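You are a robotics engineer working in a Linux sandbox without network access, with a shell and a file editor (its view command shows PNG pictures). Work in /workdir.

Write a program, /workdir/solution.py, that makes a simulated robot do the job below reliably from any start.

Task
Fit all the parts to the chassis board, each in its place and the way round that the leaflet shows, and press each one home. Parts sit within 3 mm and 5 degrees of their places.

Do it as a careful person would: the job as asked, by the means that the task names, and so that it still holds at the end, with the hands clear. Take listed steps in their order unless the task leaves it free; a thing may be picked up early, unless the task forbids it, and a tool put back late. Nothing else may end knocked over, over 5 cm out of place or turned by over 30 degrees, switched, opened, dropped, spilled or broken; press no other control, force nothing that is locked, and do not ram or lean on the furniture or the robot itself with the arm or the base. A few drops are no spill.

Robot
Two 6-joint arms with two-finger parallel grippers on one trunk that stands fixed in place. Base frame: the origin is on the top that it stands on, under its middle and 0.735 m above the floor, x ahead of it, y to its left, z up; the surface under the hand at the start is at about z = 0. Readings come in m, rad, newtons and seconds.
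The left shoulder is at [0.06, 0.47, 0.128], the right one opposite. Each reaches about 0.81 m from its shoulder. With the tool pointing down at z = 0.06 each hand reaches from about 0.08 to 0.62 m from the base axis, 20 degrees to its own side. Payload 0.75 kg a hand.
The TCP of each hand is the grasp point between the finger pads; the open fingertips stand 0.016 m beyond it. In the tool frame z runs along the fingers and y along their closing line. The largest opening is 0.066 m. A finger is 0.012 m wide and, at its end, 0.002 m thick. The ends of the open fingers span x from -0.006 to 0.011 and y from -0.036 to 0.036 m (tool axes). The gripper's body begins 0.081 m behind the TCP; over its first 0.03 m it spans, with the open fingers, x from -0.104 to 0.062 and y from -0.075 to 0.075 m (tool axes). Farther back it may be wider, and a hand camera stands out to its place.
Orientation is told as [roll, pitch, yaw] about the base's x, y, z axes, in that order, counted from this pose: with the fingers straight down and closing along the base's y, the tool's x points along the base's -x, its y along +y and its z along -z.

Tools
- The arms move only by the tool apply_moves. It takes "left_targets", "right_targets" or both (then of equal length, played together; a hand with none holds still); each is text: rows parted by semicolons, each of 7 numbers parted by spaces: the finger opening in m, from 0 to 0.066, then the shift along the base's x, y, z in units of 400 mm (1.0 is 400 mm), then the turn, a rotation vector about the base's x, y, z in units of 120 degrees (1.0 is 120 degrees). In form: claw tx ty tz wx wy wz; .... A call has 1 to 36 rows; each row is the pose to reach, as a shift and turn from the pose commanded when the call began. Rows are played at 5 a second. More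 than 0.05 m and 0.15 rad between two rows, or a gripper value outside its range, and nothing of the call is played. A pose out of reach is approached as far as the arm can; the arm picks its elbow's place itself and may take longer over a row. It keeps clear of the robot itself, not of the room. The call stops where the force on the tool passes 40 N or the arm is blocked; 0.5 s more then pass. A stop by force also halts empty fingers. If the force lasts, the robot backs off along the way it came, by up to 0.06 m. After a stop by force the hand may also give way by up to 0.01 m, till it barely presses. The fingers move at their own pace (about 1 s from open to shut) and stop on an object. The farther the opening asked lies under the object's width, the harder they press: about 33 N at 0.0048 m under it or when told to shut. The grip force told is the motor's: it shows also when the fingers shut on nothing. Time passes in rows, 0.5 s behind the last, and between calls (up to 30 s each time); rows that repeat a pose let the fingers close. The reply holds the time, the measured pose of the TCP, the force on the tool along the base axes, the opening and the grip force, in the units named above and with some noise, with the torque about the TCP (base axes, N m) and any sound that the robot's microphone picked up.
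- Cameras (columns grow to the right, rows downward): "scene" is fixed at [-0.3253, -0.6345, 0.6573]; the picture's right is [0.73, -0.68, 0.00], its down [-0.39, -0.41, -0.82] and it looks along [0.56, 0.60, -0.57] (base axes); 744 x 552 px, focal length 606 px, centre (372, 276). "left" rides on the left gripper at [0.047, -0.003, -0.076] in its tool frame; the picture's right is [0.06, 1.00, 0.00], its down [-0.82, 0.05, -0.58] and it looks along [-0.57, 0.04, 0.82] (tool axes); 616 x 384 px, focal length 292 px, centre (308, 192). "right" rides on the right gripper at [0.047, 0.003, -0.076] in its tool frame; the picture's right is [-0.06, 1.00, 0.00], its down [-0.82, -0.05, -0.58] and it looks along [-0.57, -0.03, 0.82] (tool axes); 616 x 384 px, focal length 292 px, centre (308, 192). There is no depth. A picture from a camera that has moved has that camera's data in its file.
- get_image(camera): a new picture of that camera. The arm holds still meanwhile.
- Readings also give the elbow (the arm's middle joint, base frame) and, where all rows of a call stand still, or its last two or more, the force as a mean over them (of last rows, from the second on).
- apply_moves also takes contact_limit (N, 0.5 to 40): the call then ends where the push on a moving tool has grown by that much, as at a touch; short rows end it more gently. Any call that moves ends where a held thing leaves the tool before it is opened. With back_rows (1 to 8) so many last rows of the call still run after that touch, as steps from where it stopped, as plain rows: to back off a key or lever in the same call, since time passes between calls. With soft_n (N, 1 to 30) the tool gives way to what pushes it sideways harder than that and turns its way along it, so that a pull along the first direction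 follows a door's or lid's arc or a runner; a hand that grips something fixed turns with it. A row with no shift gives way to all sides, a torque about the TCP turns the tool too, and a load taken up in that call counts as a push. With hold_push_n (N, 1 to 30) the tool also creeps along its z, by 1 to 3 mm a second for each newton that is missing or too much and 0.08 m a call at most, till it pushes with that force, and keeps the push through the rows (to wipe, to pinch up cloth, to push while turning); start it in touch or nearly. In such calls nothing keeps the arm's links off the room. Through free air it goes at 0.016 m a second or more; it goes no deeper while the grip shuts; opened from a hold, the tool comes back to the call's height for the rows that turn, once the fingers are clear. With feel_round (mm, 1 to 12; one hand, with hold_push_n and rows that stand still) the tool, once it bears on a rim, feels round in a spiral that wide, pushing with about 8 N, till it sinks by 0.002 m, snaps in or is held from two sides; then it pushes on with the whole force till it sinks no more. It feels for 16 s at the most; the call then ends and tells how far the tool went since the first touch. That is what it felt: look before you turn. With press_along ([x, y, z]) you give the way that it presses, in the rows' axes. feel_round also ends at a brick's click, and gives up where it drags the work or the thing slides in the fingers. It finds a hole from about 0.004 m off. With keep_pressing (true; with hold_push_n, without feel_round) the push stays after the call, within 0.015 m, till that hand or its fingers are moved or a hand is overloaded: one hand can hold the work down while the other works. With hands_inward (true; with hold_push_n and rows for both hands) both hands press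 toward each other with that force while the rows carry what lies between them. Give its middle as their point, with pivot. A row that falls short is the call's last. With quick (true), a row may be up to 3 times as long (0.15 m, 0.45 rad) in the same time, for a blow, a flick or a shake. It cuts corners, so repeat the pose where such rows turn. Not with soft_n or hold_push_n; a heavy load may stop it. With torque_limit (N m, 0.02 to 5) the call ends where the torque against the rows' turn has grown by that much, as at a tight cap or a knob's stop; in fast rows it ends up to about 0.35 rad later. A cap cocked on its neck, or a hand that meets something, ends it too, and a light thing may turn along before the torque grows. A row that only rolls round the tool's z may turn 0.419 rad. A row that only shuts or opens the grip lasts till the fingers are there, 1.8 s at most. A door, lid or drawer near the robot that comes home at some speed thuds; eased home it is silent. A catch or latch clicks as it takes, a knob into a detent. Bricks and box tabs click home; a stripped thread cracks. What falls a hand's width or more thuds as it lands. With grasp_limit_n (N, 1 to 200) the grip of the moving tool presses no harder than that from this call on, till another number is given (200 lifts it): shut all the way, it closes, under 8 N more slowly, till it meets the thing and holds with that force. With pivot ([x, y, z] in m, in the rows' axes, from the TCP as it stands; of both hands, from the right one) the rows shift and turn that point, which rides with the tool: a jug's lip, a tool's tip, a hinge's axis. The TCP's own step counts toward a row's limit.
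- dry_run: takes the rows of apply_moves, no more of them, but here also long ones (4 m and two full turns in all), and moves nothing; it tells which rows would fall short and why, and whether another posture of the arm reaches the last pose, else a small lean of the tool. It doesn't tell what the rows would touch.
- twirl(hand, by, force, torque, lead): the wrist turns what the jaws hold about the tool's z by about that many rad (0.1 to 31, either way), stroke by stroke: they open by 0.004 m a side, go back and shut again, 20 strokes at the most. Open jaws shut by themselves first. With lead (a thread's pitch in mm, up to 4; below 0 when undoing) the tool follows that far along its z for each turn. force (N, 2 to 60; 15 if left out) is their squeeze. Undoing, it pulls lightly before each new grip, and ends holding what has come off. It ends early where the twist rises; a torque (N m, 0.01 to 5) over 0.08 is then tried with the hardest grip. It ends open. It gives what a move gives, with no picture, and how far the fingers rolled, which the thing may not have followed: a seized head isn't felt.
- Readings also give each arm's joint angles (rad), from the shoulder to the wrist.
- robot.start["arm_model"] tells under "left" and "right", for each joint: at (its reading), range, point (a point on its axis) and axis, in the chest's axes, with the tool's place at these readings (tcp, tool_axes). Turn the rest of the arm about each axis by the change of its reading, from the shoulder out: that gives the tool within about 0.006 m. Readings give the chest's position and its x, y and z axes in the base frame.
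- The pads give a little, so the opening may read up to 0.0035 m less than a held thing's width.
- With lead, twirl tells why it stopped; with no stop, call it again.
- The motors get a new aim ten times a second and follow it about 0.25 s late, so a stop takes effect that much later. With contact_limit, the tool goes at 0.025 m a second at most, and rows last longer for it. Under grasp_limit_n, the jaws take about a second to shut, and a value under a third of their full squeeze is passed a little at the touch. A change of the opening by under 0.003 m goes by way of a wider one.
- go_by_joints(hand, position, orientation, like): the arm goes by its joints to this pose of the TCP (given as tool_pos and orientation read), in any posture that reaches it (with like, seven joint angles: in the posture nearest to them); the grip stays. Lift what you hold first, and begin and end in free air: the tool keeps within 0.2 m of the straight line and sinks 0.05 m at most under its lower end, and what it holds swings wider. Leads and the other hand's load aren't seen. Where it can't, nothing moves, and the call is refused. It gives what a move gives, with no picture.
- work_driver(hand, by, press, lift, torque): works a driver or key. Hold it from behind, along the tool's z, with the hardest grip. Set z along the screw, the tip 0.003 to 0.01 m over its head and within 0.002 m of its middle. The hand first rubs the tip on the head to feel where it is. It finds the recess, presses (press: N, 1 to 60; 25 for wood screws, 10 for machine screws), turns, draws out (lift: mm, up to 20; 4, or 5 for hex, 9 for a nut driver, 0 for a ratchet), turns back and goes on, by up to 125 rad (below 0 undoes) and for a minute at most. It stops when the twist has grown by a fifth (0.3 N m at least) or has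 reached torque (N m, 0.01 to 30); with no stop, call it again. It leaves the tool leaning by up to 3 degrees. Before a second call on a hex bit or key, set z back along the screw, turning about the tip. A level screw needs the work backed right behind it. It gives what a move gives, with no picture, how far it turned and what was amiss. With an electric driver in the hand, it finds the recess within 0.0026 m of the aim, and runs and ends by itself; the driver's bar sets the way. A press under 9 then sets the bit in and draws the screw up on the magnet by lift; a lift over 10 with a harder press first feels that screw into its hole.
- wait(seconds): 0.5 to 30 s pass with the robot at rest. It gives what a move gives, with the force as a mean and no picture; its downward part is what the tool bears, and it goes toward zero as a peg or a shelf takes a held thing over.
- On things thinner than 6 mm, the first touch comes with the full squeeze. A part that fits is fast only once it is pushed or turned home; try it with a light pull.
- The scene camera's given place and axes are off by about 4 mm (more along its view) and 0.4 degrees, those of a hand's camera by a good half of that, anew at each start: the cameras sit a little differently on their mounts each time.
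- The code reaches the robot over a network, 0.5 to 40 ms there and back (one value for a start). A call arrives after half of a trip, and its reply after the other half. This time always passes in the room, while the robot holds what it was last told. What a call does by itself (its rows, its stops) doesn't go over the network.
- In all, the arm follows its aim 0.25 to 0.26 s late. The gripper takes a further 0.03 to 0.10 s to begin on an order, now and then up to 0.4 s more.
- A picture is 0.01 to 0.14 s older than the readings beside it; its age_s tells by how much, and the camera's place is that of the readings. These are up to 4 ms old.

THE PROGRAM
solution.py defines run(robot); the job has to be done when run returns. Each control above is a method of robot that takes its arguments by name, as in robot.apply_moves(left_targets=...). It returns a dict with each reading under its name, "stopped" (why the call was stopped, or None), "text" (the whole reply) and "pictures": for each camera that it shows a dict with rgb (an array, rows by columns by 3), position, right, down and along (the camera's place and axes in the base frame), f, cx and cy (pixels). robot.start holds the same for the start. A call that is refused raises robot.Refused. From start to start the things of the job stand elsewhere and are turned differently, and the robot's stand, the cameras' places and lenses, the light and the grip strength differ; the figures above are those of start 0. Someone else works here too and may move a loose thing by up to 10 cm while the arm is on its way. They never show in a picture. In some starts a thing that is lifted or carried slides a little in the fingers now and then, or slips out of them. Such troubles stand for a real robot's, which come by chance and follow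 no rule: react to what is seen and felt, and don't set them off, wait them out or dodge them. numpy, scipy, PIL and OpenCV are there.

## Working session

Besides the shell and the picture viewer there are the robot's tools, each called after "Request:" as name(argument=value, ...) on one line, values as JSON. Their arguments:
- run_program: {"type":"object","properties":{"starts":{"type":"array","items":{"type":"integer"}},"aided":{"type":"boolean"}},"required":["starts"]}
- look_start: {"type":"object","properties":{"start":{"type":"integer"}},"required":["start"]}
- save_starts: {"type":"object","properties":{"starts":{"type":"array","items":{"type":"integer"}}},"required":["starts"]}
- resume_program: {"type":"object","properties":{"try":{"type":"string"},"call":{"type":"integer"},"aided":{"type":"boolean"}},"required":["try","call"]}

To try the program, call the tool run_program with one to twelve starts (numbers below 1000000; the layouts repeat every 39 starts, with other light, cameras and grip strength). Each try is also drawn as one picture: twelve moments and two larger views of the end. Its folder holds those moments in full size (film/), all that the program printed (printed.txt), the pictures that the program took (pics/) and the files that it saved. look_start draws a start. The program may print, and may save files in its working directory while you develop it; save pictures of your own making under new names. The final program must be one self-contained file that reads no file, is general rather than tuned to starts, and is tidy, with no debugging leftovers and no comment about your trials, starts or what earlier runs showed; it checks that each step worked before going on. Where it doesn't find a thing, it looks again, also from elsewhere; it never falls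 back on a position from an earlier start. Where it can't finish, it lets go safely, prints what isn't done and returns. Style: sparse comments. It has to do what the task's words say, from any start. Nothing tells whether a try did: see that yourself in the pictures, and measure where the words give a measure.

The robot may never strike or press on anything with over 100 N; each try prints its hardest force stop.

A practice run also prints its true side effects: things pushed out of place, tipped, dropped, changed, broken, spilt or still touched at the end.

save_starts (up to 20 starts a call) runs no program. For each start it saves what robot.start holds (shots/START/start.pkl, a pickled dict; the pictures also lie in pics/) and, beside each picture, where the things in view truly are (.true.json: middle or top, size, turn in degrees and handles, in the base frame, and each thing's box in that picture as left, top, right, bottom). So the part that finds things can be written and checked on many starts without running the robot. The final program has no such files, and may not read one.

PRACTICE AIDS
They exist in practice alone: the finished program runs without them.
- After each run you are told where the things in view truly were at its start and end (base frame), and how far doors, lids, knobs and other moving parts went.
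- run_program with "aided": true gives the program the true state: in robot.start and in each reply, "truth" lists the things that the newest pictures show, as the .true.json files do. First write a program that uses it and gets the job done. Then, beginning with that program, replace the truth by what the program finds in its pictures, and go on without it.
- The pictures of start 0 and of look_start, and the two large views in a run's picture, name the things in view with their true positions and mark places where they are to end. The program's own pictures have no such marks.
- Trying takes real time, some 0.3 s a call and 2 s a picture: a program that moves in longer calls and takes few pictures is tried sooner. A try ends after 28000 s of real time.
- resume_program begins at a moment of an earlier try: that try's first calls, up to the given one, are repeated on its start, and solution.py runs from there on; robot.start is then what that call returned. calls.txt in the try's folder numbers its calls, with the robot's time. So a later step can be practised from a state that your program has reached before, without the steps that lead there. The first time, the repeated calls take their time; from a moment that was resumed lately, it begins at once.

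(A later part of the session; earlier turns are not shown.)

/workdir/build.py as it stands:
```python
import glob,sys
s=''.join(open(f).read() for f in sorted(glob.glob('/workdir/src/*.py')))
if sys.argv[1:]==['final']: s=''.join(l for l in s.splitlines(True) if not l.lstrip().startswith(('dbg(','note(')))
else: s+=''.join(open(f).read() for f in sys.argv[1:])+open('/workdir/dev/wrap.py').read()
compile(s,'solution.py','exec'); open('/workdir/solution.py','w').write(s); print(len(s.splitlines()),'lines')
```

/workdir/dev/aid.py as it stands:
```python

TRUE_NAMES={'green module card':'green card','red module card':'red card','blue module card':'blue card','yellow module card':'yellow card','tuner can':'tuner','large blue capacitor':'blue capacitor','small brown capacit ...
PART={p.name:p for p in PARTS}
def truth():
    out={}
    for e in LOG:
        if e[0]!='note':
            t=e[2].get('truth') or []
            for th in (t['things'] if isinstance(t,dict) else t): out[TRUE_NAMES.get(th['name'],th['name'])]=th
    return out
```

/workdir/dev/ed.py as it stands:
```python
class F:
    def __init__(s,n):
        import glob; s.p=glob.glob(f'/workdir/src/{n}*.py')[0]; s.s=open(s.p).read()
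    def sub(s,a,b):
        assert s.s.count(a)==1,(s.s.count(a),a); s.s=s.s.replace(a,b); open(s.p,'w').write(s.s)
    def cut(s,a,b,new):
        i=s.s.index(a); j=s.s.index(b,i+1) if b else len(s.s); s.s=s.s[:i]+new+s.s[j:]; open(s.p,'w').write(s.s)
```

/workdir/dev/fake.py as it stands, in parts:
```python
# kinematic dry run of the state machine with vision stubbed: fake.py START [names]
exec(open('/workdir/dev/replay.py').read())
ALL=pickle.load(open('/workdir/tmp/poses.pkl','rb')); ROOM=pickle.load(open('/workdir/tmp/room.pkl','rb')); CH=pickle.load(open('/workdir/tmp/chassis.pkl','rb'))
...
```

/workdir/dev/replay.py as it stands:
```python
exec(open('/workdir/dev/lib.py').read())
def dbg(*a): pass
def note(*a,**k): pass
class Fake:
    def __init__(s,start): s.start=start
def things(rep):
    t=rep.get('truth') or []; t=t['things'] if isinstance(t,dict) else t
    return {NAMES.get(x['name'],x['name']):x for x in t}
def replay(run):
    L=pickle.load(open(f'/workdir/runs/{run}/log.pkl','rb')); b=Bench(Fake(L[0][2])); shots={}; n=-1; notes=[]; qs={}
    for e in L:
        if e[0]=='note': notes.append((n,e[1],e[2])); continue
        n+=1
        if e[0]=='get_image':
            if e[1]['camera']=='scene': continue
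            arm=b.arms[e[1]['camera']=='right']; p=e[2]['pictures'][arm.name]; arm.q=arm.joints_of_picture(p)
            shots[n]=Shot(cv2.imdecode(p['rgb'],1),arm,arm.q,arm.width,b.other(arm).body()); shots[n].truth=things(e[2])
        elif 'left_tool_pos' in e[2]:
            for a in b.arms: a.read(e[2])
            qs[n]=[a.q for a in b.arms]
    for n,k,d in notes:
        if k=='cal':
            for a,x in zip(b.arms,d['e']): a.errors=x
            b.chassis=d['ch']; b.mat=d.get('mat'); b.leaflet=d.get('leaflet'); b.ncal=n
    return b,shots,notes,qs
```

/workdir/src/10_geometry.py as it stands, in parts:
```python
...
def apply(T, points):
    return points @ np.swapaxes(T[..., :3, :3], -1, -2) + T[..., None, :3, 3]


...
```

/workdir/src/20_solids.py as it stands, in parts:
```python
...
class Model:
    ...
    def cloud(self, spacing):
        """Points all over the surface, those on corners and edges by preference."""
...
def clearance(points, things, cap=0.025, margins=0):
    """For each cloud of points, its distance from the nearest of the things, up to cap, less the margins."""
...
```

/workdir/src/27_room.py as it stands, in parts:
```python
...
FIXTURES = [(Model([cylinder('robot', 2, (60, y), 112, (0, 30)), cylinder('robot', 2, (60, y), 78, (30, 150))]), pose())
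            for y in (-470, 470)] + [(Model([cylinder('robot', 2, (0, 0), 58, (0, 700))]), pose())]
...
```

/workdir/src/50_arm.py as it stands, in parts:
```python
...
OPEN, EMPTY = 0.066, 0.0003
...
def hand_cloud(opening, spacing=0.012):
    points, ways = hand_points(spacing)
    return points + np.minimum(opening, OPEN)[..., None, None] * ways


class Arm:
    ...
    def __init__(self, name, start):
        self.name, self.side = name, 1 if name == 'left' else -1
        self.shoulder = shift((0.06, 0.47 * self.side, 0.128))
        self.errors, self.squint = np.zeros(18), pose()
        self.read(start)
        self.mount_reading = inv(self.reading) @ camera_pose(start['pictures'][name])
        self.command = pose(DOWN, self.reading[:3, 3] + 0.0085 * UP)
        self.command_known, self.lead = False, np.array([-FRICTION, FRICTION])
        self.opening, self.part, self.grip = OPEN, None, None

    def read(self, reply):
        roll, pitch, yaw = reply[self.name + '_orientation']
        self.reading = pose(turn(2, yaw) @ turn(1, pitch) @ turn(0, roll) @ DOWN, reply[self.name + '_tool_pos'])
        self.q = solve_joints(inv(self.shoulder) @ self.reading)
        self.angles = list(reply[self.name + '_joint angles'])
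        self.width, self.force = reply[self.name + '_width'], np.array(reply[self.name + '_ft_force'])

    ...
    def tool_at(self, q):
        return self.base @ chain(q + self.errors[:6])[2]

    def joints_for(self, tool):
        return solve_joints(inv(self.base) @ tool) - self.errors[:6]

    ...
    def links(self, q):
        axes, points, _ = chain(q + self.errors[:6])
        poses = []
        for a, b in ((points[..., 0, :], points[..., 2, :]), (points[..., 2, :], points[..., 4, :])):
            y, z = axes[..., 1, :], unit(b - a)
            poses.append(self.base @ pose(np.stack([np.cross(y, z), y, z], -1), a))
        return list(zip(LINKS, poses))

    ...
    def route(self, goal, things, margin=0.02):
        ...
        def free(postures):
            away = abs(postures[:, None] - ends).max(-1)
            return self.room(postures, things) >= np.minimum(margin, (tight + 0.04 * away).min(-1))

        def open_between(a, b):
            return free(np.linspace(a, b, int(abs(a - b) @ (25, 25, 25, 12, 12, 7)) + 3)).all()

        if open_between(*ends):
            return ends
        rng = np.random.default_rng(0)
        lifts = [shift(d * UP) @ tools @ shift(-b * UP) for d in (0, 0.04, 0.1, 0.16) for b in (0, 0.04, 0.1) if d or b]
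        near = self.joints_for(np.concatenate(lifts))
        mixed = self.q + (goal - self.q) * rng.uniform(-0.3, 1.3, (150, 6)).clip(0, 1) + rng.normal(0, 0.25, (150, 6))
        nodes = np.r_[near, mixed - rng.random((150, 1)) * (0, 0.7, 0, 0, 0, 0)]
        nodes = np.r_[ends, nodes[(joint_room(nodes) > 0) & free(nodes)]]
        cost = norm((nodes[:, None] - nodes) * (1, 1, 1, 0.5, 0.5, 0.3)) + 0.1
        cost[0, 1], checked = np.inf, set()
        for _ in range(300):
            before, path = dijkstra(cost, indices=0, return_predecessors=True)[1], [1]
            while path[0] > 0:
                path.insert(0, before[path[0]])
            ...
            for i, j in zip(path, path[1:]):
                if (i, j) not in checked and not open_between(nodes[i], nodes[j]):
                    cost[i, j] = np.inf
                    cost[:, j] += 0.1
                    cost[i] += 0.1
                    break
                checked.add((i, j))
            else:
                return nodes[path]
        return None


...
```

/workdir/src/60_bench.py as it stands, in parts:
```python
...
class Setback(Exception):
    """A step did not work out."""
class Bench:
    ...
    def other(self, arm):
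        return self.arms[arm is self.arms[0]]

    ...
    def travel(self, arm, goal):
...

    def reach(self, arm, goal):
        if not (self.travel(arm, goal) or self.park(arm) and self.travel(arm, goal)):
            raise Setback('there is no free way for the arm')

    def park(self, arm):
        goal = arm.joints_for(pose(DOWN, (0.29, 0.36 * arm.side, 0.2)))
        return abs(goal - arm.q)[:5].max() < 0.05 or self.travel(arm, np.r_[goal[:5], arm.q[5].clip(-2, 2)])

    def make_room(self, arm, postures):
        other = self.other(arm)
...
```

```bash
cd /workdir; python3 - <<'E'
exec(open('dev/ed.py').read())
f=F('50')
f.sub("        near = self.joints_for(np.concatenate(lifts))\n","""        strays = ends + rng.normal(size=(200, 2, 6)) * rng.uniform(0.03, 0.2, (200, 2, 1)) * (1, 1, 1, 2, 2, 3)
        strays = np.concatenate([q[free(q)][:20] for q in np.swapaxes(strays, 0, 1)])
        near = np.r_[self.joints_for(np.concatenate(lifts)), strays, self.trail]
""")
f.sub("                return nodes[path]\n","                self.trail = np.r_[self.trail, nodes[path]][-12:]\n                return nodes[path]\n")
f.sub("            return ends\n","            self.trail = np.r_[self.trail, ends][-12:]\n            return ends\n")
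f.sub("self.opening, self.part, self.grip = OPEN, None, None","self.opening, self.part, self.grip, self.trail = OPEN, None, None, self.q[None]")
E
cat > dev/t11.py <<'E'
exec(open('/workdir/dev/replay.py').read())
import re
for f in glob.glob('/workdir/runs/01*/printed.txt'):
    ns=[int(m[1]) for m in re.finditer(r'\[(\d+)\].*robot.s body',open(f).read())]
    run=f.split('/')[-2]; b,shots,notes,qs=replay(run)
    for i,a in enumerate(b.arms):
        a.errors=a.errors*0; a.width=a.opening=.066
        for n,q in qs.items():
            q=q[i]; P=apply(a.tool_at(q),hand_cloud(.066)); (u,U),(fo,Fo)=a.links(q)
            c=[clearance(P[None],FIXTURES,.1)[0],clearance(P[None],[(u,U)],.1)[0],clearance(apply(Fo,fo.cloud(.02))[None],FIXTURES,.1)[0]]
            if min(c)<.04 and n%1==0 and (n in ns or abs(q-qs.get(n-1,qs.get(n-2,qs[0]))[i]).max()>.03): print(run,n,a.name,'REFUSED' if n in ns else '',np.array(c),q)
E
python3 dev/t11.py | head -40; (timeout 500 python3 dev/fake.py 21 > tmp/f1.txt 2>&1 & timeout 500 python3 dev/fake.py 8 > tmp/f2.txt 2>&1; wait); cut -c1-200 tmp/f1.txt tmp/f2.txt
```

```text
010_start16 27 left  [0.044 0.1   0.027] [-1.425  0.446 -0.065  0.949  1.283  2.176]
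010_start38 10 left  [0.049 0.1   0.029] [-1.421  0.883 -0.918  0.932  1.888  1.921]
010_start38 12 left  [0.053 0.1   0.032] [-1.47   0.043  0.229  0.779  1.029  2.54 ]
010_start38 28 left  [0.047 0.1   0.032] [-1.415  0.461 -0.319  0.653  1.384  2.751]
010_start14 18 left  [0.076 0.1   0.036] [-1.407  0.776 -0.905  0.472  1.569 -2.912]
010_start14 50 right  [0.042 0.1   0.025] [ 1.487  0.049  0.146 -0.45   1.107  2.734]
010_start24 27 left  [0.038 0.1   0.022] [-1.437  0.507 -0.369  0.797  1.147  2.276]
010_start24 52 right  [0.063 0.1   0.035] [ 1.408  0.512 -0.585 -0.479  1.519  2.761]
010_start9 9 left  [0.049 0.1   0.025] [-1.432  0.9   -0.913  0.964  1.885  1.884]
010_start9 42 right  [0.046 0.1   0.027] [ 1.428  0.472 -0.176 -0.825  1.103 -2.573]
010_start1 10 left  [0.052 0.1   0.025] [-1.432  0.926 -0.957  0.978  1.899  1.862]
010_start1 12 left  [0.049 0.1   0.024] [-1.488  0.07   0.237  0.831  1.032  2.445]
010_start1 106 left REFUSED [0.029 0.069 0.1  ] [ 0.026 -0.212  0.853 -0.078  1.482  0.519]
010_start1 107 left  [-0.012 -0.002  0.049] [ 0.779 -0.705  1.241 -0.744  1.306  1.968]
010_start1 108 left  [-0.01   0.008  0.034] [ 0.631 -0.633  1.293 -0.822  1.14   1.962]
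010_start1 113 left REFUSED [-0.013  0.013  0.033] [ 0.572 -0.618  1.301 -0.852  1.077  1.957]
010_start1 114 left REFUSED [-0.013  0.013  0.032] [ 0.572 -0.619  1.302 -0.852  1.075  1.956]
010_start1 115 left REFUSED [-0.013  0.013  0.032] [ 0.572 -0.619  1.302 -0.853  1.075  1.956]
010_start1 116 left REFUSED [-0.013  0.013  0.032] [ 0.571 -0.62   1.303 -0.853  1.075  1.956]
010_start1 117 left REFUSED [-0.014  0.012  0.032] [ 0.571 -0.618  1.302 -0.852  1.076  1.962]
010_start1 118 left REFUSED [-0.014  0.012  0.032] [ 0.57  -0.62   1.303 -0.852  1.075  1.962]
010_start1 119 left REFUSED [-0.014  0.012  0.032] [ 0.57  -0.62   1.304 -0.852  1.075  1.962]
010_start1 120 left REFUSED [-0.014  0.012  0.032] [ 0.57  -0.62   1.304 -0.852  1.075  1.962]
010_start1 121 left REFUSED [-0.014  0.012  0.032] [ 0.57  -0.618  1.304 -0.852  1.076  1.963]
010_start1 122 left REFUSED [-0.014  0.012  0.032] [ 0.57  -0.619  1.304 -0.852  1.076  1.963]
010_start1 123 left REFUSED [-0.014  0.012  0.032] [ 0.57  -0.619  1.304 -0.852  1.076  1.963]
010_start1 124 left REFUSED [-0.014  0.012  0.032] [ 0.57  -0.619  1.305 -0.852  1.076  1.963]
010_start1 126 left  [0.006 0.014 0.066] [ 0.561 -0.769  1.208 -0.784  1.239  1.759]
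    no route right [-1.394 -0.117  1.01   0.627  1.248 -1.915] [ 0.167 -0.227  0.996 -0.498  1.127  2.347]
21 green car g1 64s/3; red card g1 71s/3; blue card g1 71s/2; yellow ca g1 58s/3; flyback t g2 111s/9; silver he g2 91s/4; yellow tr g1 69s/3; gold heat g2 106s/4; tuner g1 74s/3; blue capa g2 108s/11
    no route right [ 1.121 -0.169  0.457  0.152  0.538 -0.272] [0.417 0.447 0.657 2.108 1.839 1.117]
8 green car g1 64s/3; red card g1 67s/4; blue card g1 65s/3; yellow ca g1 66s/3; flyback t g3 138s/9; silver he g2 109s/5; yellow tr g1 68s/3; gold heat g2 114s/5; tuner g3 150s/8; blue capa g1 71s/5;
```

```bash
cd /workdir; python3 - <<'E'
exec(open('dev/ed.py').read())
f=F('60')
f.cut("    def reach(","    def park(",'''    def reach(self, arm, goal):
        if self.travel(arm, goal):
            return
        for each in (arm,) if self.other(arm).part else (self.other(arm), arm):
            if self.park(each) and self.travel(arm, goal):
                return
        raise Setback('there is no free way for the arm')

''')
E
python3 build.py dev/aid.py dev/x3.py
```

```text
1825 lines
```

Request:
run_program(starts=[0,35,21,15,8,29], aided=true)

```text
start 0: the program ran to its end; ended at 128 s after 59 calls; force stops 0; side effects: none; picture: runs/011_start0/film.png
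truly, at the start (base frame, m): chassis board middle [0.302, -0.021, 0.027], turned -91.0 degrees; green module card middle [0.412, 0.258, 0.043], turned -91.0 degrees; red module card middle [0.325, -0.231, 0.043], turned -91.0 degrees; blue module card middle [0.249, 0.33, 0.043], turned -91.0 degrees; yellow module card middle [0.407, -0.232, 0.043], turned -91.0 degrees; flyback transformer middle [0.41, 0.421, 0.018], turned 111.0 degrees; silver heat sink middle [0.413, -0.429, 0.017], turned 39.0 degrees; yellow transformer middle [0.331, -0.45, 0.018], turned -67.0 degrees; gold heat sink middle [0.452, 0.14, 0.022], turned 156.0 degrees; tuner can middle [0.508, 0.329, 0.008], turned 158.0 degrees; large blue capacitor middle [0.111, -0.31, 0.013], turned 76.0 degrees; small brown capacitor middle [0.202, 0.404, 0.01], turned -44.0 degrees; delay line middle [0.185, 0.319, 0.016], turned -86.0 degrees; mains choke middle [0.26, -0.457, 0.008], turned 134.0 degrees; fuse carrier middle [0.259, 0.379, 0.022], turned 159.0 degrees; blue relay middle [0.485, -0.308, 0.008], turned -67.0 degrees
truly, at the end (base frame, m): chassis board middle [0.302, -0.021, 0.027], turned -91.0 degrees; green module card middle [0.412, 0.258, 0.043], turned -91.0 degrees; red module card middle [0.325, -0.231, 0.043], turned -91.0 degrees; blue module card middle [0.249, 0.33, 0.043], turned -91.0 degrees; yellow module card middle [0.407, -0.232, 0.043], turned -91.0 degrees; flyback transformer middle [0.41, 0.421, 0.018], turned 111.0 degrees; silver heat sink middle [0.413, -0.429, 0.017], turned 39.0 degrees; yellow transformer middle [0.331, -0.45, 0.018], turned -67.0 degrees; gold heat sink middle [0.452, 0.14, 0.022], turned 156.0 degrees; tuner can middle [0.508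, 0.329, 0.008], turned 158.0 degrees; large blue capacitor middle [0.111, -0.31, 0.013], turned 76.0 degrees; small brown capacitor middle [0.202, 0.404, 0.01], turned -44.0 degrees; delay line middle [0.185, 0.319, 0.016], turned -86.0 degrees; long chip middle [0.2, -0.451, 0.007], turned 74.0 degrees; mains choke middle [0.26, -0.457, 0.008], turned 134.0 degrees; fuse carrier middle [0.259, 0.379, 0.022], turned 159.0 degrees
Traceback (most recent call last):
  File "solution.py", line 1821, in run
    try: _run(r)
         ~~~~^^^
  File "solution.py", line 1795, in run
    dbg('=====',part.name,'t',robot.last['t']); fit(b,part); print(part.name,part in b.fitted)
                              ~~~~~~~~~~^^^^^
KeyError: 't'
real 118 in calls 100, calls 59 pics 22 sim 128

start 35: the program ran to its end; ended at 135 s after 60 calls; force stops 0; side effects: none; picture: runs/011_start35/film.png
truly, at the start (base frame, m): chassis board middle [0.355, -0.02, 0.027], turned -90.0 degrees; green module card middle [0.462, 0.26, 0.043], turned -90.0 degrees; red module card middle [0.38, -0.23, 0.043], turned -90.0 degrees; blue module card middle [0.298, 0.33, 0.043], turned -90.0 degrees; yellow module card middle [0.462, -0.23, 0.043], turned -90.0 degrees; flyback transformer middle [0.588, 0.276, 0.02], turned -4.0 degrees; silver heat sink middle [0.526, -0.376, 0.018], turned 75.0 degrees; yellow transformer middle [0.501, -0.171, 0.03], turned -107.0 degrees; gold heat sink middle [0.443, 0.417, 0.009], turned -80.0 degrees; tuner can middle [0.332, 0.43, 0.008], turned -40.0 degrees; large blue capacitor middle [0.377, -0.438, 0.012], turned -177.0 degrees; small brown capacitor middle [0.543, 0.21, 0.01], turned -13.0 degrees; delay line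 middle [0.408, 0.426, 0.009], turned 84.0 degrees; long chip middle [0.454, -0.446, 0.007], turned -21.0 degrees; mains choke middle [0.202, -0.184, 0.008], turned 94.0 degrees; fuse carrier middle [0.519, 0.375, 0.022], turned -123.0 degrees
truly, at the end (base frame, m): chassis board middle [0.355, -0.02, 0.027], turned -90.0 degrees; green module card middle [0.462, 0.26, 0.043], turned -90.0 degrees; red module card middle [0.38, -0.23, 0.043], turned -90.0 degrees; blue module card middle [0.298, 0.33, 0.043], turned -90.0 degrees; yellow module card middle [0.462, -0.23, 0.043], turned -90.0 degrees; flyback transformer middle [0.588, 0.276, 0.02], turned -4.0 degrees; silver heat sink middle [0.526, -0.376, 0.018], turned 75.0 degrees; yellow transformer middle [0.501, -0.171, 0.03], turned -107.0 degrees; gold heat sink middle [0.443, 0.417, 0.009], turned -80.0 degrees; tuner can middle [0.332, 0.43, 0.008], turned -40.0 degrees; large blue capacitor middle [0.377, -0.438, 0.012], turned -177.0 degrees; small brown capacitor middle [0.543, 0.21, 0.01], turned -13.0 degrees; delay line middle [0.408, 0.426, 0.009], turned 84.0 degrees; long chip middle [0.454, -0.446, 0.007], turned -21.0 degrees; mains choke middle [0.202, -0.184, 0.008], turned 94.0 degrees; fuse carrier middle [0.519, 0.375, 0.022], turned -123.0 degrees
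Traceback (most recent call last):
  File "solution.py", line 1821, in run
    try: _run(r)
         ~~~~^^^
  File "solution.py", line 1795, in run
    dbg('=====',part.name,'t',robot.last['t']); fit(b,part); print(part.name,part in b.fitted)
                              ~~~~~~~~~~^^^^^
KeyError: 't'
real 120 in calls 102, calls 60 pics 22 sim 135

start 21: the program ran to its end; ended at 152 s after 72 calls; force stops 0; side effects: none; picture: runs/011_start21/film.png
truly, at the start (base frame, m): chassis board middle [0.305, -0.12, 0.027], turned -90.0 degrees; green module card middle [0.412, 0.16, 0.043], turned -90.0 degrees; red module card middle [0.33, -0.33, 0.043], turned -90.0 degrees; blue module card middle [0.248, 0.23, 0.043], turned -90.0 degrees; yellow module card middle [0.412, -0.33, 0.043], turned -90.0 degrees; flyback transformer middle [0.558, 0.234, 0.018], turned 114.0 degrees; silver heat sink middle [0.365, -0.569, 0.009], turned -112.0 degrees; yellow transformer middle [0.446, -0.258, 0.03], turned -43.0 degrees; gold heat sink middle [0.354, 0.319, 0.009], turned -31.0 degrees; tuner can middle [0.408, 0.09, 0.04], turned -90.0 degrees; small brown capacitor middle [0.186, 0.145, 0.021], turned 91.0 degrees; delay line middle [0.148, 0.229, 0.005], turned -37.0 degrees; long chip middle [0.181, -0.378, 0.018], turned -55.0 degrees; mains choke middle [0.444, -0.562, 0.008], turned 88.0 degrees; fuse carrier middle [0.385, 0.301, 0.006], turned 178.0 degrees; blue relay middle [0.515, -0.362, 0.008], turned 140.0 degrees
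truly, at the end (base frame, m): chassis board middle [0.305, -0.12, 0.027], turned -90.0 degrees; green module card middle [0.412, 0.16, 0.043], turned -90.0 degrees; red module card middle [0.33, -0.33, 0.043], turned -90.0 degrees; blue module card middle [0.248, 0.23, 0.043], turned -90.0 degrees; flyback transformer middle [0.558, 0.234, 0.018], turned 114.0 degrees; silver heat sink middle [0.365, -0.569, 0.009], turned -112.0 degrees; yellow transformer middle [0.446, -0.258, 0.03], turned -43.0 degrees; gold heat sink middle [0.354, 0.319, 0.009], turned -31.0 degrees; tuner can middle [0.408, 0.09, 0.04], turned -90.0 degrees; large blue capacitor middle [0.22, -0.554, 0.013], turned -19.0 degrees; small brown capacitor middle [0.186, 0.145, 0.021], turned 91.0 degrees; delay line middle [0.148, 0.229, 0.005], turned -37.0 degrees; long chip middle [0.181, -0.378, 0.018], turned -55.0 degrees; mains choke middle [0.444, -0.562, 0.008], turned 88.0 degrees; fuse carrier middle [0.385, 0.301, 0.006], turned 178.0 degrees; blue relay middle [0.515, -0.362, 0.008], turned 140.0 degrees
Traceback (most recent call last):
  File "solution.py", line 1821, in run
    try: _run(r)
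         ~~~~^^^
  File "solution.py", line 1795, in run
    dbg('=====',part.name,'t',robot.last['t']); fit(b,part); print(part.name,part in b.fitted)
                              ~~~~~~~~~~^^^^^
KeyError: 't'
real 143 in calls 120, calls 72 pics 27 sim 152

start 15: the program ran to its end; ended at 144 s after 60 calls; force stops 0; side effects: none; picture: runs/011_start15/film.png
truly, at the start (base frame, m): chassis board middle [0.339, 0.045, 0.027], turned 89.0 degrees; green module card middle [0.462, 0.31, 0.043], turned -90.0 degrees; red module card middle [0.38, -0.18, 0.043], turned -90.0 degrees; blue module card middle [0.298, 0.38, 0.043], turned -90.0 degrees; yellow module card middle [0.462, -0.18, 0.043], turned -90.0 degrees; flyback transformer middle [0.58, 0.278, 0.018], turned 33.0 degrees; silver heat sink middle [0.305, -0.381, 0.014], turned -177.0 degrees; yellow transformer middle [0.199, -0.291, 0.017], turned -49.0 degrees; gold heat sink middle [0.538, 0.385, 0.014], turned -157.0 degrees; tuner can middle [0.458, 0.24, 0.04], turned -90.0 degrees; large blue capacitor middle [0.51, -0.213, 0.031], turned 93.0 degrees; small brown capacitor middle [0.322, 0.469, 0.01], turned -131.0 degrees; delay line middle [0.518, 0.466, 0.005], turned 77.0 degrees; long chip middle [0.233, -0.174, 0.018], turned 117.0 degrees; mains choke middle [0.531, -0.302, 0.009], turned 90.0 degrees; fuse carrier middle [0.221, 0.397, 0.022], turned -94.0 degrees
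truly, at the end (base frame, m): chassis board middle [0.339, 0.045, 0.027], turned 89.0 degrees; green module card middle [0.462, 0.31, 0.043], turned -90.0 degrees; red module card middle [0.38, -0.18, 0.043], turned -90.0 degrees; blue module card middle [0.298, 0.38, 0.043], turned -90.0 degrees; yellow module card middle [0.462, -0.18, 0.043], turned -90.0 degrees; flyback transformer middle [0.58, 0.278, 0.018], turned 33.0 degrees; yellow transformer middle [0.199, -0.291, 0.017], turned -49.0 degrees; gold heat sink middle [0.538, 0.385, 0.014], turned -157.0 degrees; tuner can middle [0.458, 0.24, 0.04], turned -90.0 degrees; large blue capacitor middle [0.51, -0.213, 0.031], turned 93.0 degrees; small brown capacitor middle [0.322, 0.469, 0.01], turned -131.0 degrees; delay line middle [0.518, 0.466, 0.005], turned 77.0 degrees; long chip middle [0.233, -0.174, 0.018], turned 117.0 degrees; mains choke middle [0.531, -0.302, 0.009], turned 90.0 degrees; fuse carrier middle [0.221, 0.397, 0.022], turned -94.0 degrees; white thermistor middle [0.457, -0.414, 0.007], turned -10.0 degrees
Traceback (most recent call last):
  File "solution.py", line 1821, in run
    try: _run(r)
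         ~~~~^^^
  File "solution.py", line 1795, in run
    dbg('=====',part.name,'t',robot.last['t']); fit(b,part); print(part.name,part in b.fitted)
                              ~~~~~~~~~~^^^^^
KeyError: 't'
real 129 in calls 110, calls 60 pics 22 sim 144

start 8: the program ran to its end; ended at 166 s after 70 calls; force stops 0; side effects: none; picture: runs/011_start8/film.png
truly, at the start (base frame, m): chassis board middle [0.355, 0.08, 0.027], turned -90.0 degrees; green module card middle [0.462, 0.36, 0.043], turned -90.0 degrees; red module card middle [0.38, -0.13, 0.043], turned -90.0 degrees; blue module card middle [0.298, 0.43, 0.043], turned -90.0 degrees; yellow module card middle [0.462, -0.13, 0.043], turned -90.0 degrees; flyback transformer middle [0.325, 0.537, 0.018], turned 122.0 degrees; silver heat sink middle [0.491, -0.02, 0.02], turned 94.0 degrees; yellow transformer middle [0.234, -0.338, 0.018], turned -166.0 degrees; gold heat sink middle [0.354, 0.496, 0.014], turned -82.0 degrees; tuner can middle [0.501, 0.128, 0.034], turned -4.0 degrees; large blue capacitor middle [0.476, -0.36, 0.013], turned 164.0 degrees; small brown capacitor middle [0.233, 0.332, 0.021], turned -88.0 degrees; delay line middle [0.242, 0.399, 0.02], turned -115.0 degrees; long chip middle [0.298, -0.13, 0.025], turned -90.0 degrees; mains choke middle [0.171, -0.282, 0.012], turned 15.0 degrees; fuse carrier middle [0.507, 0.182, 0.022], turned -7.0 degrees
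truly, at the end (base frame, m): chassis board middle [0.355, 0.08, 0.027], turned -90.0 degrees; green module card middle [0.462, 0.36, 0.043], turned -90.0 degrees; red module card middle [0.38, -0.13, 0.043], turned -90.0 degrees; yellow module card middle [0.462, -0.13, 0.043], turned -90.0 degrees; silver heat sink middle [0.491, -0.02, 0.02], turned 94.0 degrees; yellow transformer middle [0.234, -0.338, 0.018], turned -166.0 degrees; tuner can middle [0.501, 0.128, 0.034], turned -4.0 degrees; large blue capacitor middle [0.476, -0.36, 0.013], turned 164.0 degrees; small brown capacitor middle [0.233, 0.332, 0.021], turned -88.0 degrees; delay line middle [0.242, 0.399, 0.02], turned -115.0 degrees; long chip middle [0.298, -0.13, 0.025], turned -90.0 degrees; mains choke middle [0.171, -0.282, 0.012], turned 15.0 degrees; fuse carrier middle [0.507, 0.182, 0.022], turned -7.0 degrees; blue relay middle [0.565, -0.215, 0.008], turned -120.0 degrees; white thermistor middle [0.235, -0.21, 0.02], turned -36.0 degrees; grey work board middle [0.37, 0.08, 0.006], turned -90.0 degrees
Traceback (most recent call last):
  File "solution.py", line 1821, in run
    try: _run(r)
         ~~~~^^^
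  File "solution.py", line 1795, in run
    dbg('=====',part.name,'t',robot.last['t']); fit(b,part); print(part.name,part in b.fitted)
                              ~~~~~~~~~~^^^^^
KeyError: 't'
real 144 in calls 126, calls 70 pics 22 sim 166

start 29: the program ran to its end; ended at 143 s after 63 calls; force stops 0; side effects: none; picture: runs/011_start29/film.png
truly, at the start (base frame, m): chassis board middle [0.355, 0.03, 0.027], turned -90.0 degrees; green module card middle [0.462, 0.31, 0.043], turned -90.0 degrees; red module card middle [0.38, -0.18, 0.043], turned -90.0 degrees; blue module card middle [0.298, 0.38, 0.043], turned -90.0 degrees; yellow module card middle [0.462, -0.18, 0.043], turned -90.0 degrees; flyback transformer middle [0.19, 0.28, 0.017], turned 102.0 degrees; silver heat sink middle [0.575, -0.215, 0.009], turned -45.0 degrees; yellow transformer middle [0.276, -0.412, 0.014], turned -131.0 degrees; gold heat sink middle [0.239, 0.438, 0.016], turned 175.0 degrees; tuner can middle [0.551, 0.4, 0.023], turned -176.0 degrees; large blue capacitor middle [0.528, -0.035, 0.021], turned 29.0 degrees; small brown capacitor middle [0.536, 0.318, 0.014], turned 64.0 degrees; delay line middle [0.493, 0.139, 0.016], turned -131.0 degrees; long chip middle [0.462, -0.415, 0.007], turned 27.0 degrees; mains choke middle [0.536, -0.334, 0.011], turned -47.0 degrees; fuse carrier middle [0.301, 0.47, 0.011], turned -30.0 degrees
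truly, at the end (base frame, m): chassis board middle [0.355, 0.03, 0.027], turned -90.0 degrees; green module card middle [0.462, 0.31, 0.043], turned -90.0 degrees; red module card middle [0.38, -0.18, 0.043], turned -90.0 degrees; blue module card middle [0.298, 0.38, 0.043], turned -90.0 degrees; yellow module card middle [0.462, -0.18, 0.043], turned -90.0 degrees; flyback transformer middle [0.19, 0.28, 0.017], turned 102.0 degrees; silver heat sink middle [0.575, -0.215, 0.009], turned -45.0 degrees; yellow transformer middle [0.276, -0.412, 0.014], turned -131.0 degrees; gold heat sink middle [0.239, 0.438, 0.016], turned 175.0 degrees; tuner can middle [0.551, 0.4, 0.023], turned -176.0 degrees; large blue capacitor middle [0.528, -0.035, 0.021], turned 29.0 degrees; small brown capacitor middle [0.536, 0.318, 0.014], turned 64.0 degrees; delay line middle [0.493, 0.139, 0.016], turned -131.0 degrees; long chip middle [0.462, -0.415, 0.007], turned 27.0 degrees; mains choke middle [0.536, -0.334, 0.011], turned -47.0 degrees; fuse carrier middle [0.301, 0.47, 0.011], turned -30.0 degrees
Traceback (most recent call last):
  File "solution.py", line 1821, in run
    try: _run(r)
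         ~~~~^^^
  File "solution.py", line 1795, in run
    dbg('=====',part.name,'t',robot.last['t']); fit(b,part); print(part.name,part in b.fitted)
                              ~~~~~~~~~~^^^^^
KeyError: 't'
real 131 in calls 113, calls 63 pics 22 sim 143
```

```bash
cd /workdir; sed -i "s/,'t',robot.last\['t'\])/)/" dev/x3.py; rm -rf runs/011_*; python3 build.py dev/aid.py dev/x3.py
```

```text
1825 lines
```

Request:
run_program(starts=[0,35,21,8], aided=true)

```text
start 0: the program ran to its end; ended at 901 s after 564 calls; force stops 0; side effects: none; picture: runs/012_start0/film.png
truly, at the start (base frame, m): chassis board middle [0.302, -0.021, 0.027], turned -91.0 degrees; green module card middle [0.412, 0.258, 0.043], turned -91.0 degrees; red module card middle [0.325, -0.231, 0.043], turned -91.0 degrees; blue module card middle [0.249, 0.33, 0.043], turned -91.0 degrees; yellow module card middle [0.407, -0.232, 0.043], turned -91.0 degrees; flyback transformer middle [0.41, 0.421, 0.018], turned 111.0 degrees; silver heat sink middle [0.413, -0.429, 0.017], turned 39.0 degrees; yellow transformer middle [0.331, -0.45, 0.018], turned -67.0 degrees; gold heat sink middle [0.452, 0.14, 0.022], turned 156.0 degrees; tuner can middle [0.508, 0.329, 0.008], turned 158.0 degrees; large blue capacitor middle [0.111, -0.31, 0.013], turned 76.0 degrees; small brown capacitor middle [0.202, 0.404, 0.01], turned -44.0 degrees; delay line middle [0.185, 0.319, 0.016], turned -86.0 degrees; mains choke middle [0.26, -0.457, 0.008], turned 134.0 degrees; fuse carrier middle [0.259, 0.379, 0.022], turned 159.0 degrees; blue relay middle [0.485, -0.308, 0.008], turned -67.0 degrees
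truly, at the end (base frame, m): chassis board middle [0.302, -0.021, 0.027], turned -91.0 degrees; green module card middle [0.377, 0.074, 0.064], turned -91.0 degrees; red module card middle [0.325, -0.231, 0.043], turned -91.0 degrees; blue module card middle [0.247, 0.33, 0.043], turned -91.0 degrees; yellow module card middle [0.407, -0.232, 0.043], turned -91.0 degrees; flyback transformer middle [0.41, 0.421, 0.018], turned 111.0 degrees; silver heat sink middle [0.413, -0.429, 0.017], turned 39.0 degrees; yellow transformer middle [0.331, -0.45, 0.018], turned -67.0 degrees; gold heat sink middle [0.452, 0.14, 0.022], turned 156.0 degrees; tuner can middle [0.508, 0.329, 0.008], turned 158.0 degrees; large blue capacitor middle [0.111, -0.31, 0.013], turned 76.0 degrees; small brown capacitor middle [0.329, -0.318, 0.033], turned -39.0 degrees; delay line middle [0.185, 0.319, 0.016], turned -86.0 degrees; long chip middle [0.271, -0.073, 0.046], turned 90.0 degrees; mains choke middle [0.26, -0.457, 0.008], turned 134.0 degrees; fuse carrier middle [0.259, 0.379, 0.022], turned 159.0 degrees
green card: it would not go home
green card True
brown capacitor: the arm was stopped
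brown capacitor: it would not go home
brown capacitor: it would not go home
brown capacitor: it would not go home
brown capacitor: it would not go home
brown capacitor False
long chip True
real 1068 in calls 1006, calls 564 pics 98 sim 901

start 35: the program ran to its end; ended at 1313 s after 903 calls; force stops 0; side effects: none; picture: runs/012_start35/film.png
truly, at the start (base frame, m): chassis board middle [0.355, -0.02, 0.027], turned -90.0 degrees; green module card middle [0.462, 0.26, 0.043], turned -90.0 degrees; red module card middle [0.38, -0.23, 0.043], turned -90.0 degrees; blue module card middle [0.298, 0.33, 0.043], turned -90.0 degrees; yellow module card middle [0.462, -0.23, 0.043], turned -90.0 degrees; flyback transformer middle [0.588, 0.276, 0.02], turned -4.0 degrees; silver heat sink middle [0.526, -0.376, 0.018], turned 75.0 degrees; yellow transformer middle [0.501, -0.171, 0.03], turned -107.0 degrees; gold heat sink middle [0.443, 0.417, 0.009], turned -80.0 degrees; tuner can middle [0.332, 0.43, 0.008], turned -40.0 degrees; large blue capacitor middle [0.377, -0.438, 0.012], turned -177.0 degrees; small brown capacitor middle [0.543, 0.21, 0.01], turned -13.0 degrees; delay line middle [0.408, 0.426, 0.009], turned 84.0 degrees; long chip middle [0.454, -0.446, 0.007], turned -21.0 degrees; mains choke middle [0.202, -0.184, 0.008], turned 94.0 degrees; fuse carrier middle [0.519, 0.375, 0.022], turned -123.0 degrees
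truly, at the end (base frame, m): chassis board middle [0.356, -0.02, 0.027], turned -90.0 degrees; red module card middle [0.38, -0.23, 0.043], turned -90.0 degrees; blue module card middle [0.298, 0.33, 0.043], turned -90.0 degrees; yellow module card middle [0.462, -0.23, 0.043], turned -90.0 degrees; flyback transformer middle [0.32, -0.339, 0.04], turned 25.0 degrees; silver heat sink middle [0.377, 0.027, 0.054], turned -90.0 degrees; yellow transformer middle [0.501, -0.171, 0.03], turned -107.0 degrees; gold heat sink middle [0.377, -0.074, 0.054], turned -90.0 degrees; tuner can middle [0.332, 0.43, 0.008], turned -40.0 degrees; large blue capacitor middle [0.377, -0.438, 0.012], turned -177.0 degrees; small brown capacitor middle [0.543, 0.21, 0.01], turned -13.0 degrees; delay line middle [0.4, 0.427, 0.005], turned 84.0 degrees; long chip middle [0.454, -0.446, 0.007], turned -21.0 degrees; mains choke middle [0.202, -0.184, 0.008], turned 94.0 degrees; fuse carrier middle [0.519, 0.375, 0.022], turned -123.0 degrees; blue relay middle [0.306, -0.449, 0.008], turned -103.0 degrees
flyback transformer: it would not go home
flyback transformer: it would not go home
flyback transformer: it would not go home
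flyback transformer: it would not go home
flyback transformer: it would not go home
flyback transformer: it would not go home
flyback transformer: it would not go home
flyback transformer False
silver heat sink True
gold heat sink: it would not go home
gold heat sink: it would not go home
gold heat sink: it would not go home
gold heat sink True
real 1556 in calls 1473, calls 903 pics 118 sim 1313

start 21: the program ran to its end; ended at 1690 s after 1121 calls; force stops 0; side effects: none; picture: runs/012_start21/film.png
truly, at the start (base frame, m): chassis board middle [0.305, -0.12, 0.027], turned -90.0 degrees; green module card middle [0.412, 0.16, 0.043], turned -90.0 degrees; red module card middle [0.33, -0.33, 0.043], turned -90.0 degrees; blue module card middle [0.248, 0.23, 0.043], turned -90.0 degrees; yellow module card middle [0.412, -0.33, 0.043], turned -90.0 degrees; flyback transformer middle [0.558, 0.234, 0.018], turned 114.0 degrees; silver heat sink middle [0.365, -0.569, 0.009], turned -112.0 degrees; yellow transformer middle [0.446, -0.258, 0.03], turned -43.0 degrees; gold heat sink middle [0.354, 0.319, 0.009], turned -31.0 degrees; tuner can middle [0.408, 0.09, 0.04], turned -90.0 degrees; small brown capacitor middle [0.186, 0.145, 0.021], turned 91.0 degrees; delay line middle [0.148, 0.229, 0.005], turned -37.0 degrees; long chip middle [0.181, -0.378, 0.018], turned -55.0 degrees; mains choke middle [0.444, -0.562, 0.008], turned 88.0 degrees; fuse carrier middle [0.385, 0.301, 0.006], turned 178.0 degrees; blue relay middle [0.515, -0.362, 0.008], turned 140.0 degrees
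truly, at the end (base frame, m): chassis board middle [0.305, -0.12, 0.027], turned -90.0 degrees; green module card middle [0.412, 0.16, 0.043], turned -90.0 degrees; red module card middle [0.33, -0.33, 0.043], turned -90.0 degrees; blue module card middle [0.248, 0.23, 0.043], turned -90.0 degrees; flyback transformer middle [0.558, 0.234, 0.018], turned 114.0 degrees; silver heat sink middle [0.327, -0.074, 0.054], turned -90.0 degrees; yellow transformer middle [0.446, -0.258, 0.03], turned -43.0 degrees; tuner can middle [0.408, 0.09, 0.04], turned -90.0 degrees; large blue capacitor middle [0.22, -0.554, 0.013], turned -19.0 degrees; small brown capacitor middle [0.186, 0.144, 0.021], turned 93.0 degrees; delay line middle [0.148, 0.229, 0.005], turned -37.0 degrees; long chip middle [0.181, -0.378, 0.018], turned -55.0 degrees; mains choke middle [0.444, -0.562, 0.008], turned 88.0 degrees; fuse carrier middle [0.385, 0.301, 0.006], turned 178.0 degrees; blue relay middle [0.515, -0.362, 0.008], turned 140.0 degrees; white thermistor middle [0.231, -0.149, 0.044], turned 90.0 degrees
silver heat sink: it would not go home
silver heat sink True
gold heat sink: it would not go home
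gold heat sink: it would not go home
gold heat sink: it would not go home
gold heat sink: it would not go home
gold heat sink: it would not go home
gold heat sink False
thermistor: it would not go home
thermistor: it would not go home
thermistor: it would not go home
thermistor: it would not go home
thermistor True
real 1941 in calls 1840, calls 1121 pics 171 sim 1690

start 8: the program ran to its end; ended at 1907 s after 1327 calls; force stops 0; side effects: none; picture: runs/012_start8/film.png
truly, at the start (base frame, m): chassis board middle [0.355, 0.08, 0.027], turned -90.0 degrees; green module card middle [0.462, 0.36, 0.043], turned -90.0 degrees; red module card middle [0.38, -0.13, 0.043], turned -90.0 degrees; blue module card middle [0.298, 0.43, 0.043], turned -90.0 degrees; yellow module card middle [0.462, -0.13, 0.043], turned -90.0 degrees; flyback transformer middle [0.325, 0.537, 0.018], turned 122.0 degrees; silver heat sink middle [0.491, -0.02, 0.02], turned 94.0 degrees; yellow transformer middle [0.234, -0.338, 0.018], turned -166.0 degrees; gold heat sink middle [0.354, 0.496, 0.014], turned -82.0 degrees; tuner can middle [0.501, 0.128, 0.034], turned -4.0 degrees; large blue capacitor middle [0.476, -0.36, 0.013], turned 164.0 degrees; small brown capacitor middle [0.233, 0.332, 0.021], turned -88.0 degrees; delay line middle [0.242, 0.399, 0.02], turned -115.0 degrees; long chip middle [0.298, -0.13, 0.025], turned -90.0 degrees; mains choke middle [0.171, -0.282, 0.012], turned 15.0 degrees; fuse carrier middle [0.507, 0.182, 0.022], turned -7.0 degrees
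truly, at the end (base frame, m): chassis board middle [0.356, 0.079, 0.027], turned -90.0 degrees; green module card middle [0.462, 0.36, 0.043], turned -90.0 degrees; red module card middle [0.32, 0.359, 0.027], turned 111.0 degrees; blue module card middle [0.298, 0.43, 0.043], turned -90.0 degrees; yellow module card middle [0.463, -0.131, 0.043], turned -91.0 degrees; flyback transformer middle [0.325, 0.537, 0.018], turned 122.0 degrees; silver heat sink middle [0.491, -0.02, 0.02], turned 94.0 degrees; yellow transformer middle [0.234, -0.338, 0.018], turned -166.0 degrees; gold heat sink middle [0.354, 0.496, 0.014], turned -82.0 degrees; tuner can middle [0.501, 0.128, 0.034], turned -4.0 degrees; large blue capacitor middle [0.354, -0.265, 0.036], turned -105.0 degrees; small brown capacitor middle [0.233, 0.332, 0.021], turned -88.0 degrees; delay line middle [0.242, 0.399, 0.02], turned -115.0 degrees; long chip middle [0.299, -0.13, 0.025], turned -91.0 degrees; mains choke middle [0.171, -0.282, 0.012], turned 15.0 degrees; fuse carrier middle [0.507, 0.182, 0.022], turned -7.0 degrees
red card: it would not go home
red card: it would not go home
red card: it would not go home
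red card: it would not go home
red card: it would not go home
red card: it would not go home
red card: it would not go home
red card: it would not go home
red card False
blue capacitor: the fingers did not get hold of it
blue capacitor: the fingers did not get hold of it
blue capacitor: the fingers did not get hold of it
blue capacitor: the fingers did not get hold of it
blue capacitor: the fingers did not get hold of it
blue capacitor: the fingers did not get hold of it
blue capacitor: the fingers did not get hold of it
blue capacitor: the fingers did not get hold of it
blue capacitor False
relay: it would not go home
relay: it would not go home
relay: it would not go home
relay: it would not go home
relay: it would not go home
relay: it would not go home
relay: it would not go home
relay False
real 2111 in calls 2017, calls 1327 pics 178 sim 1907
```

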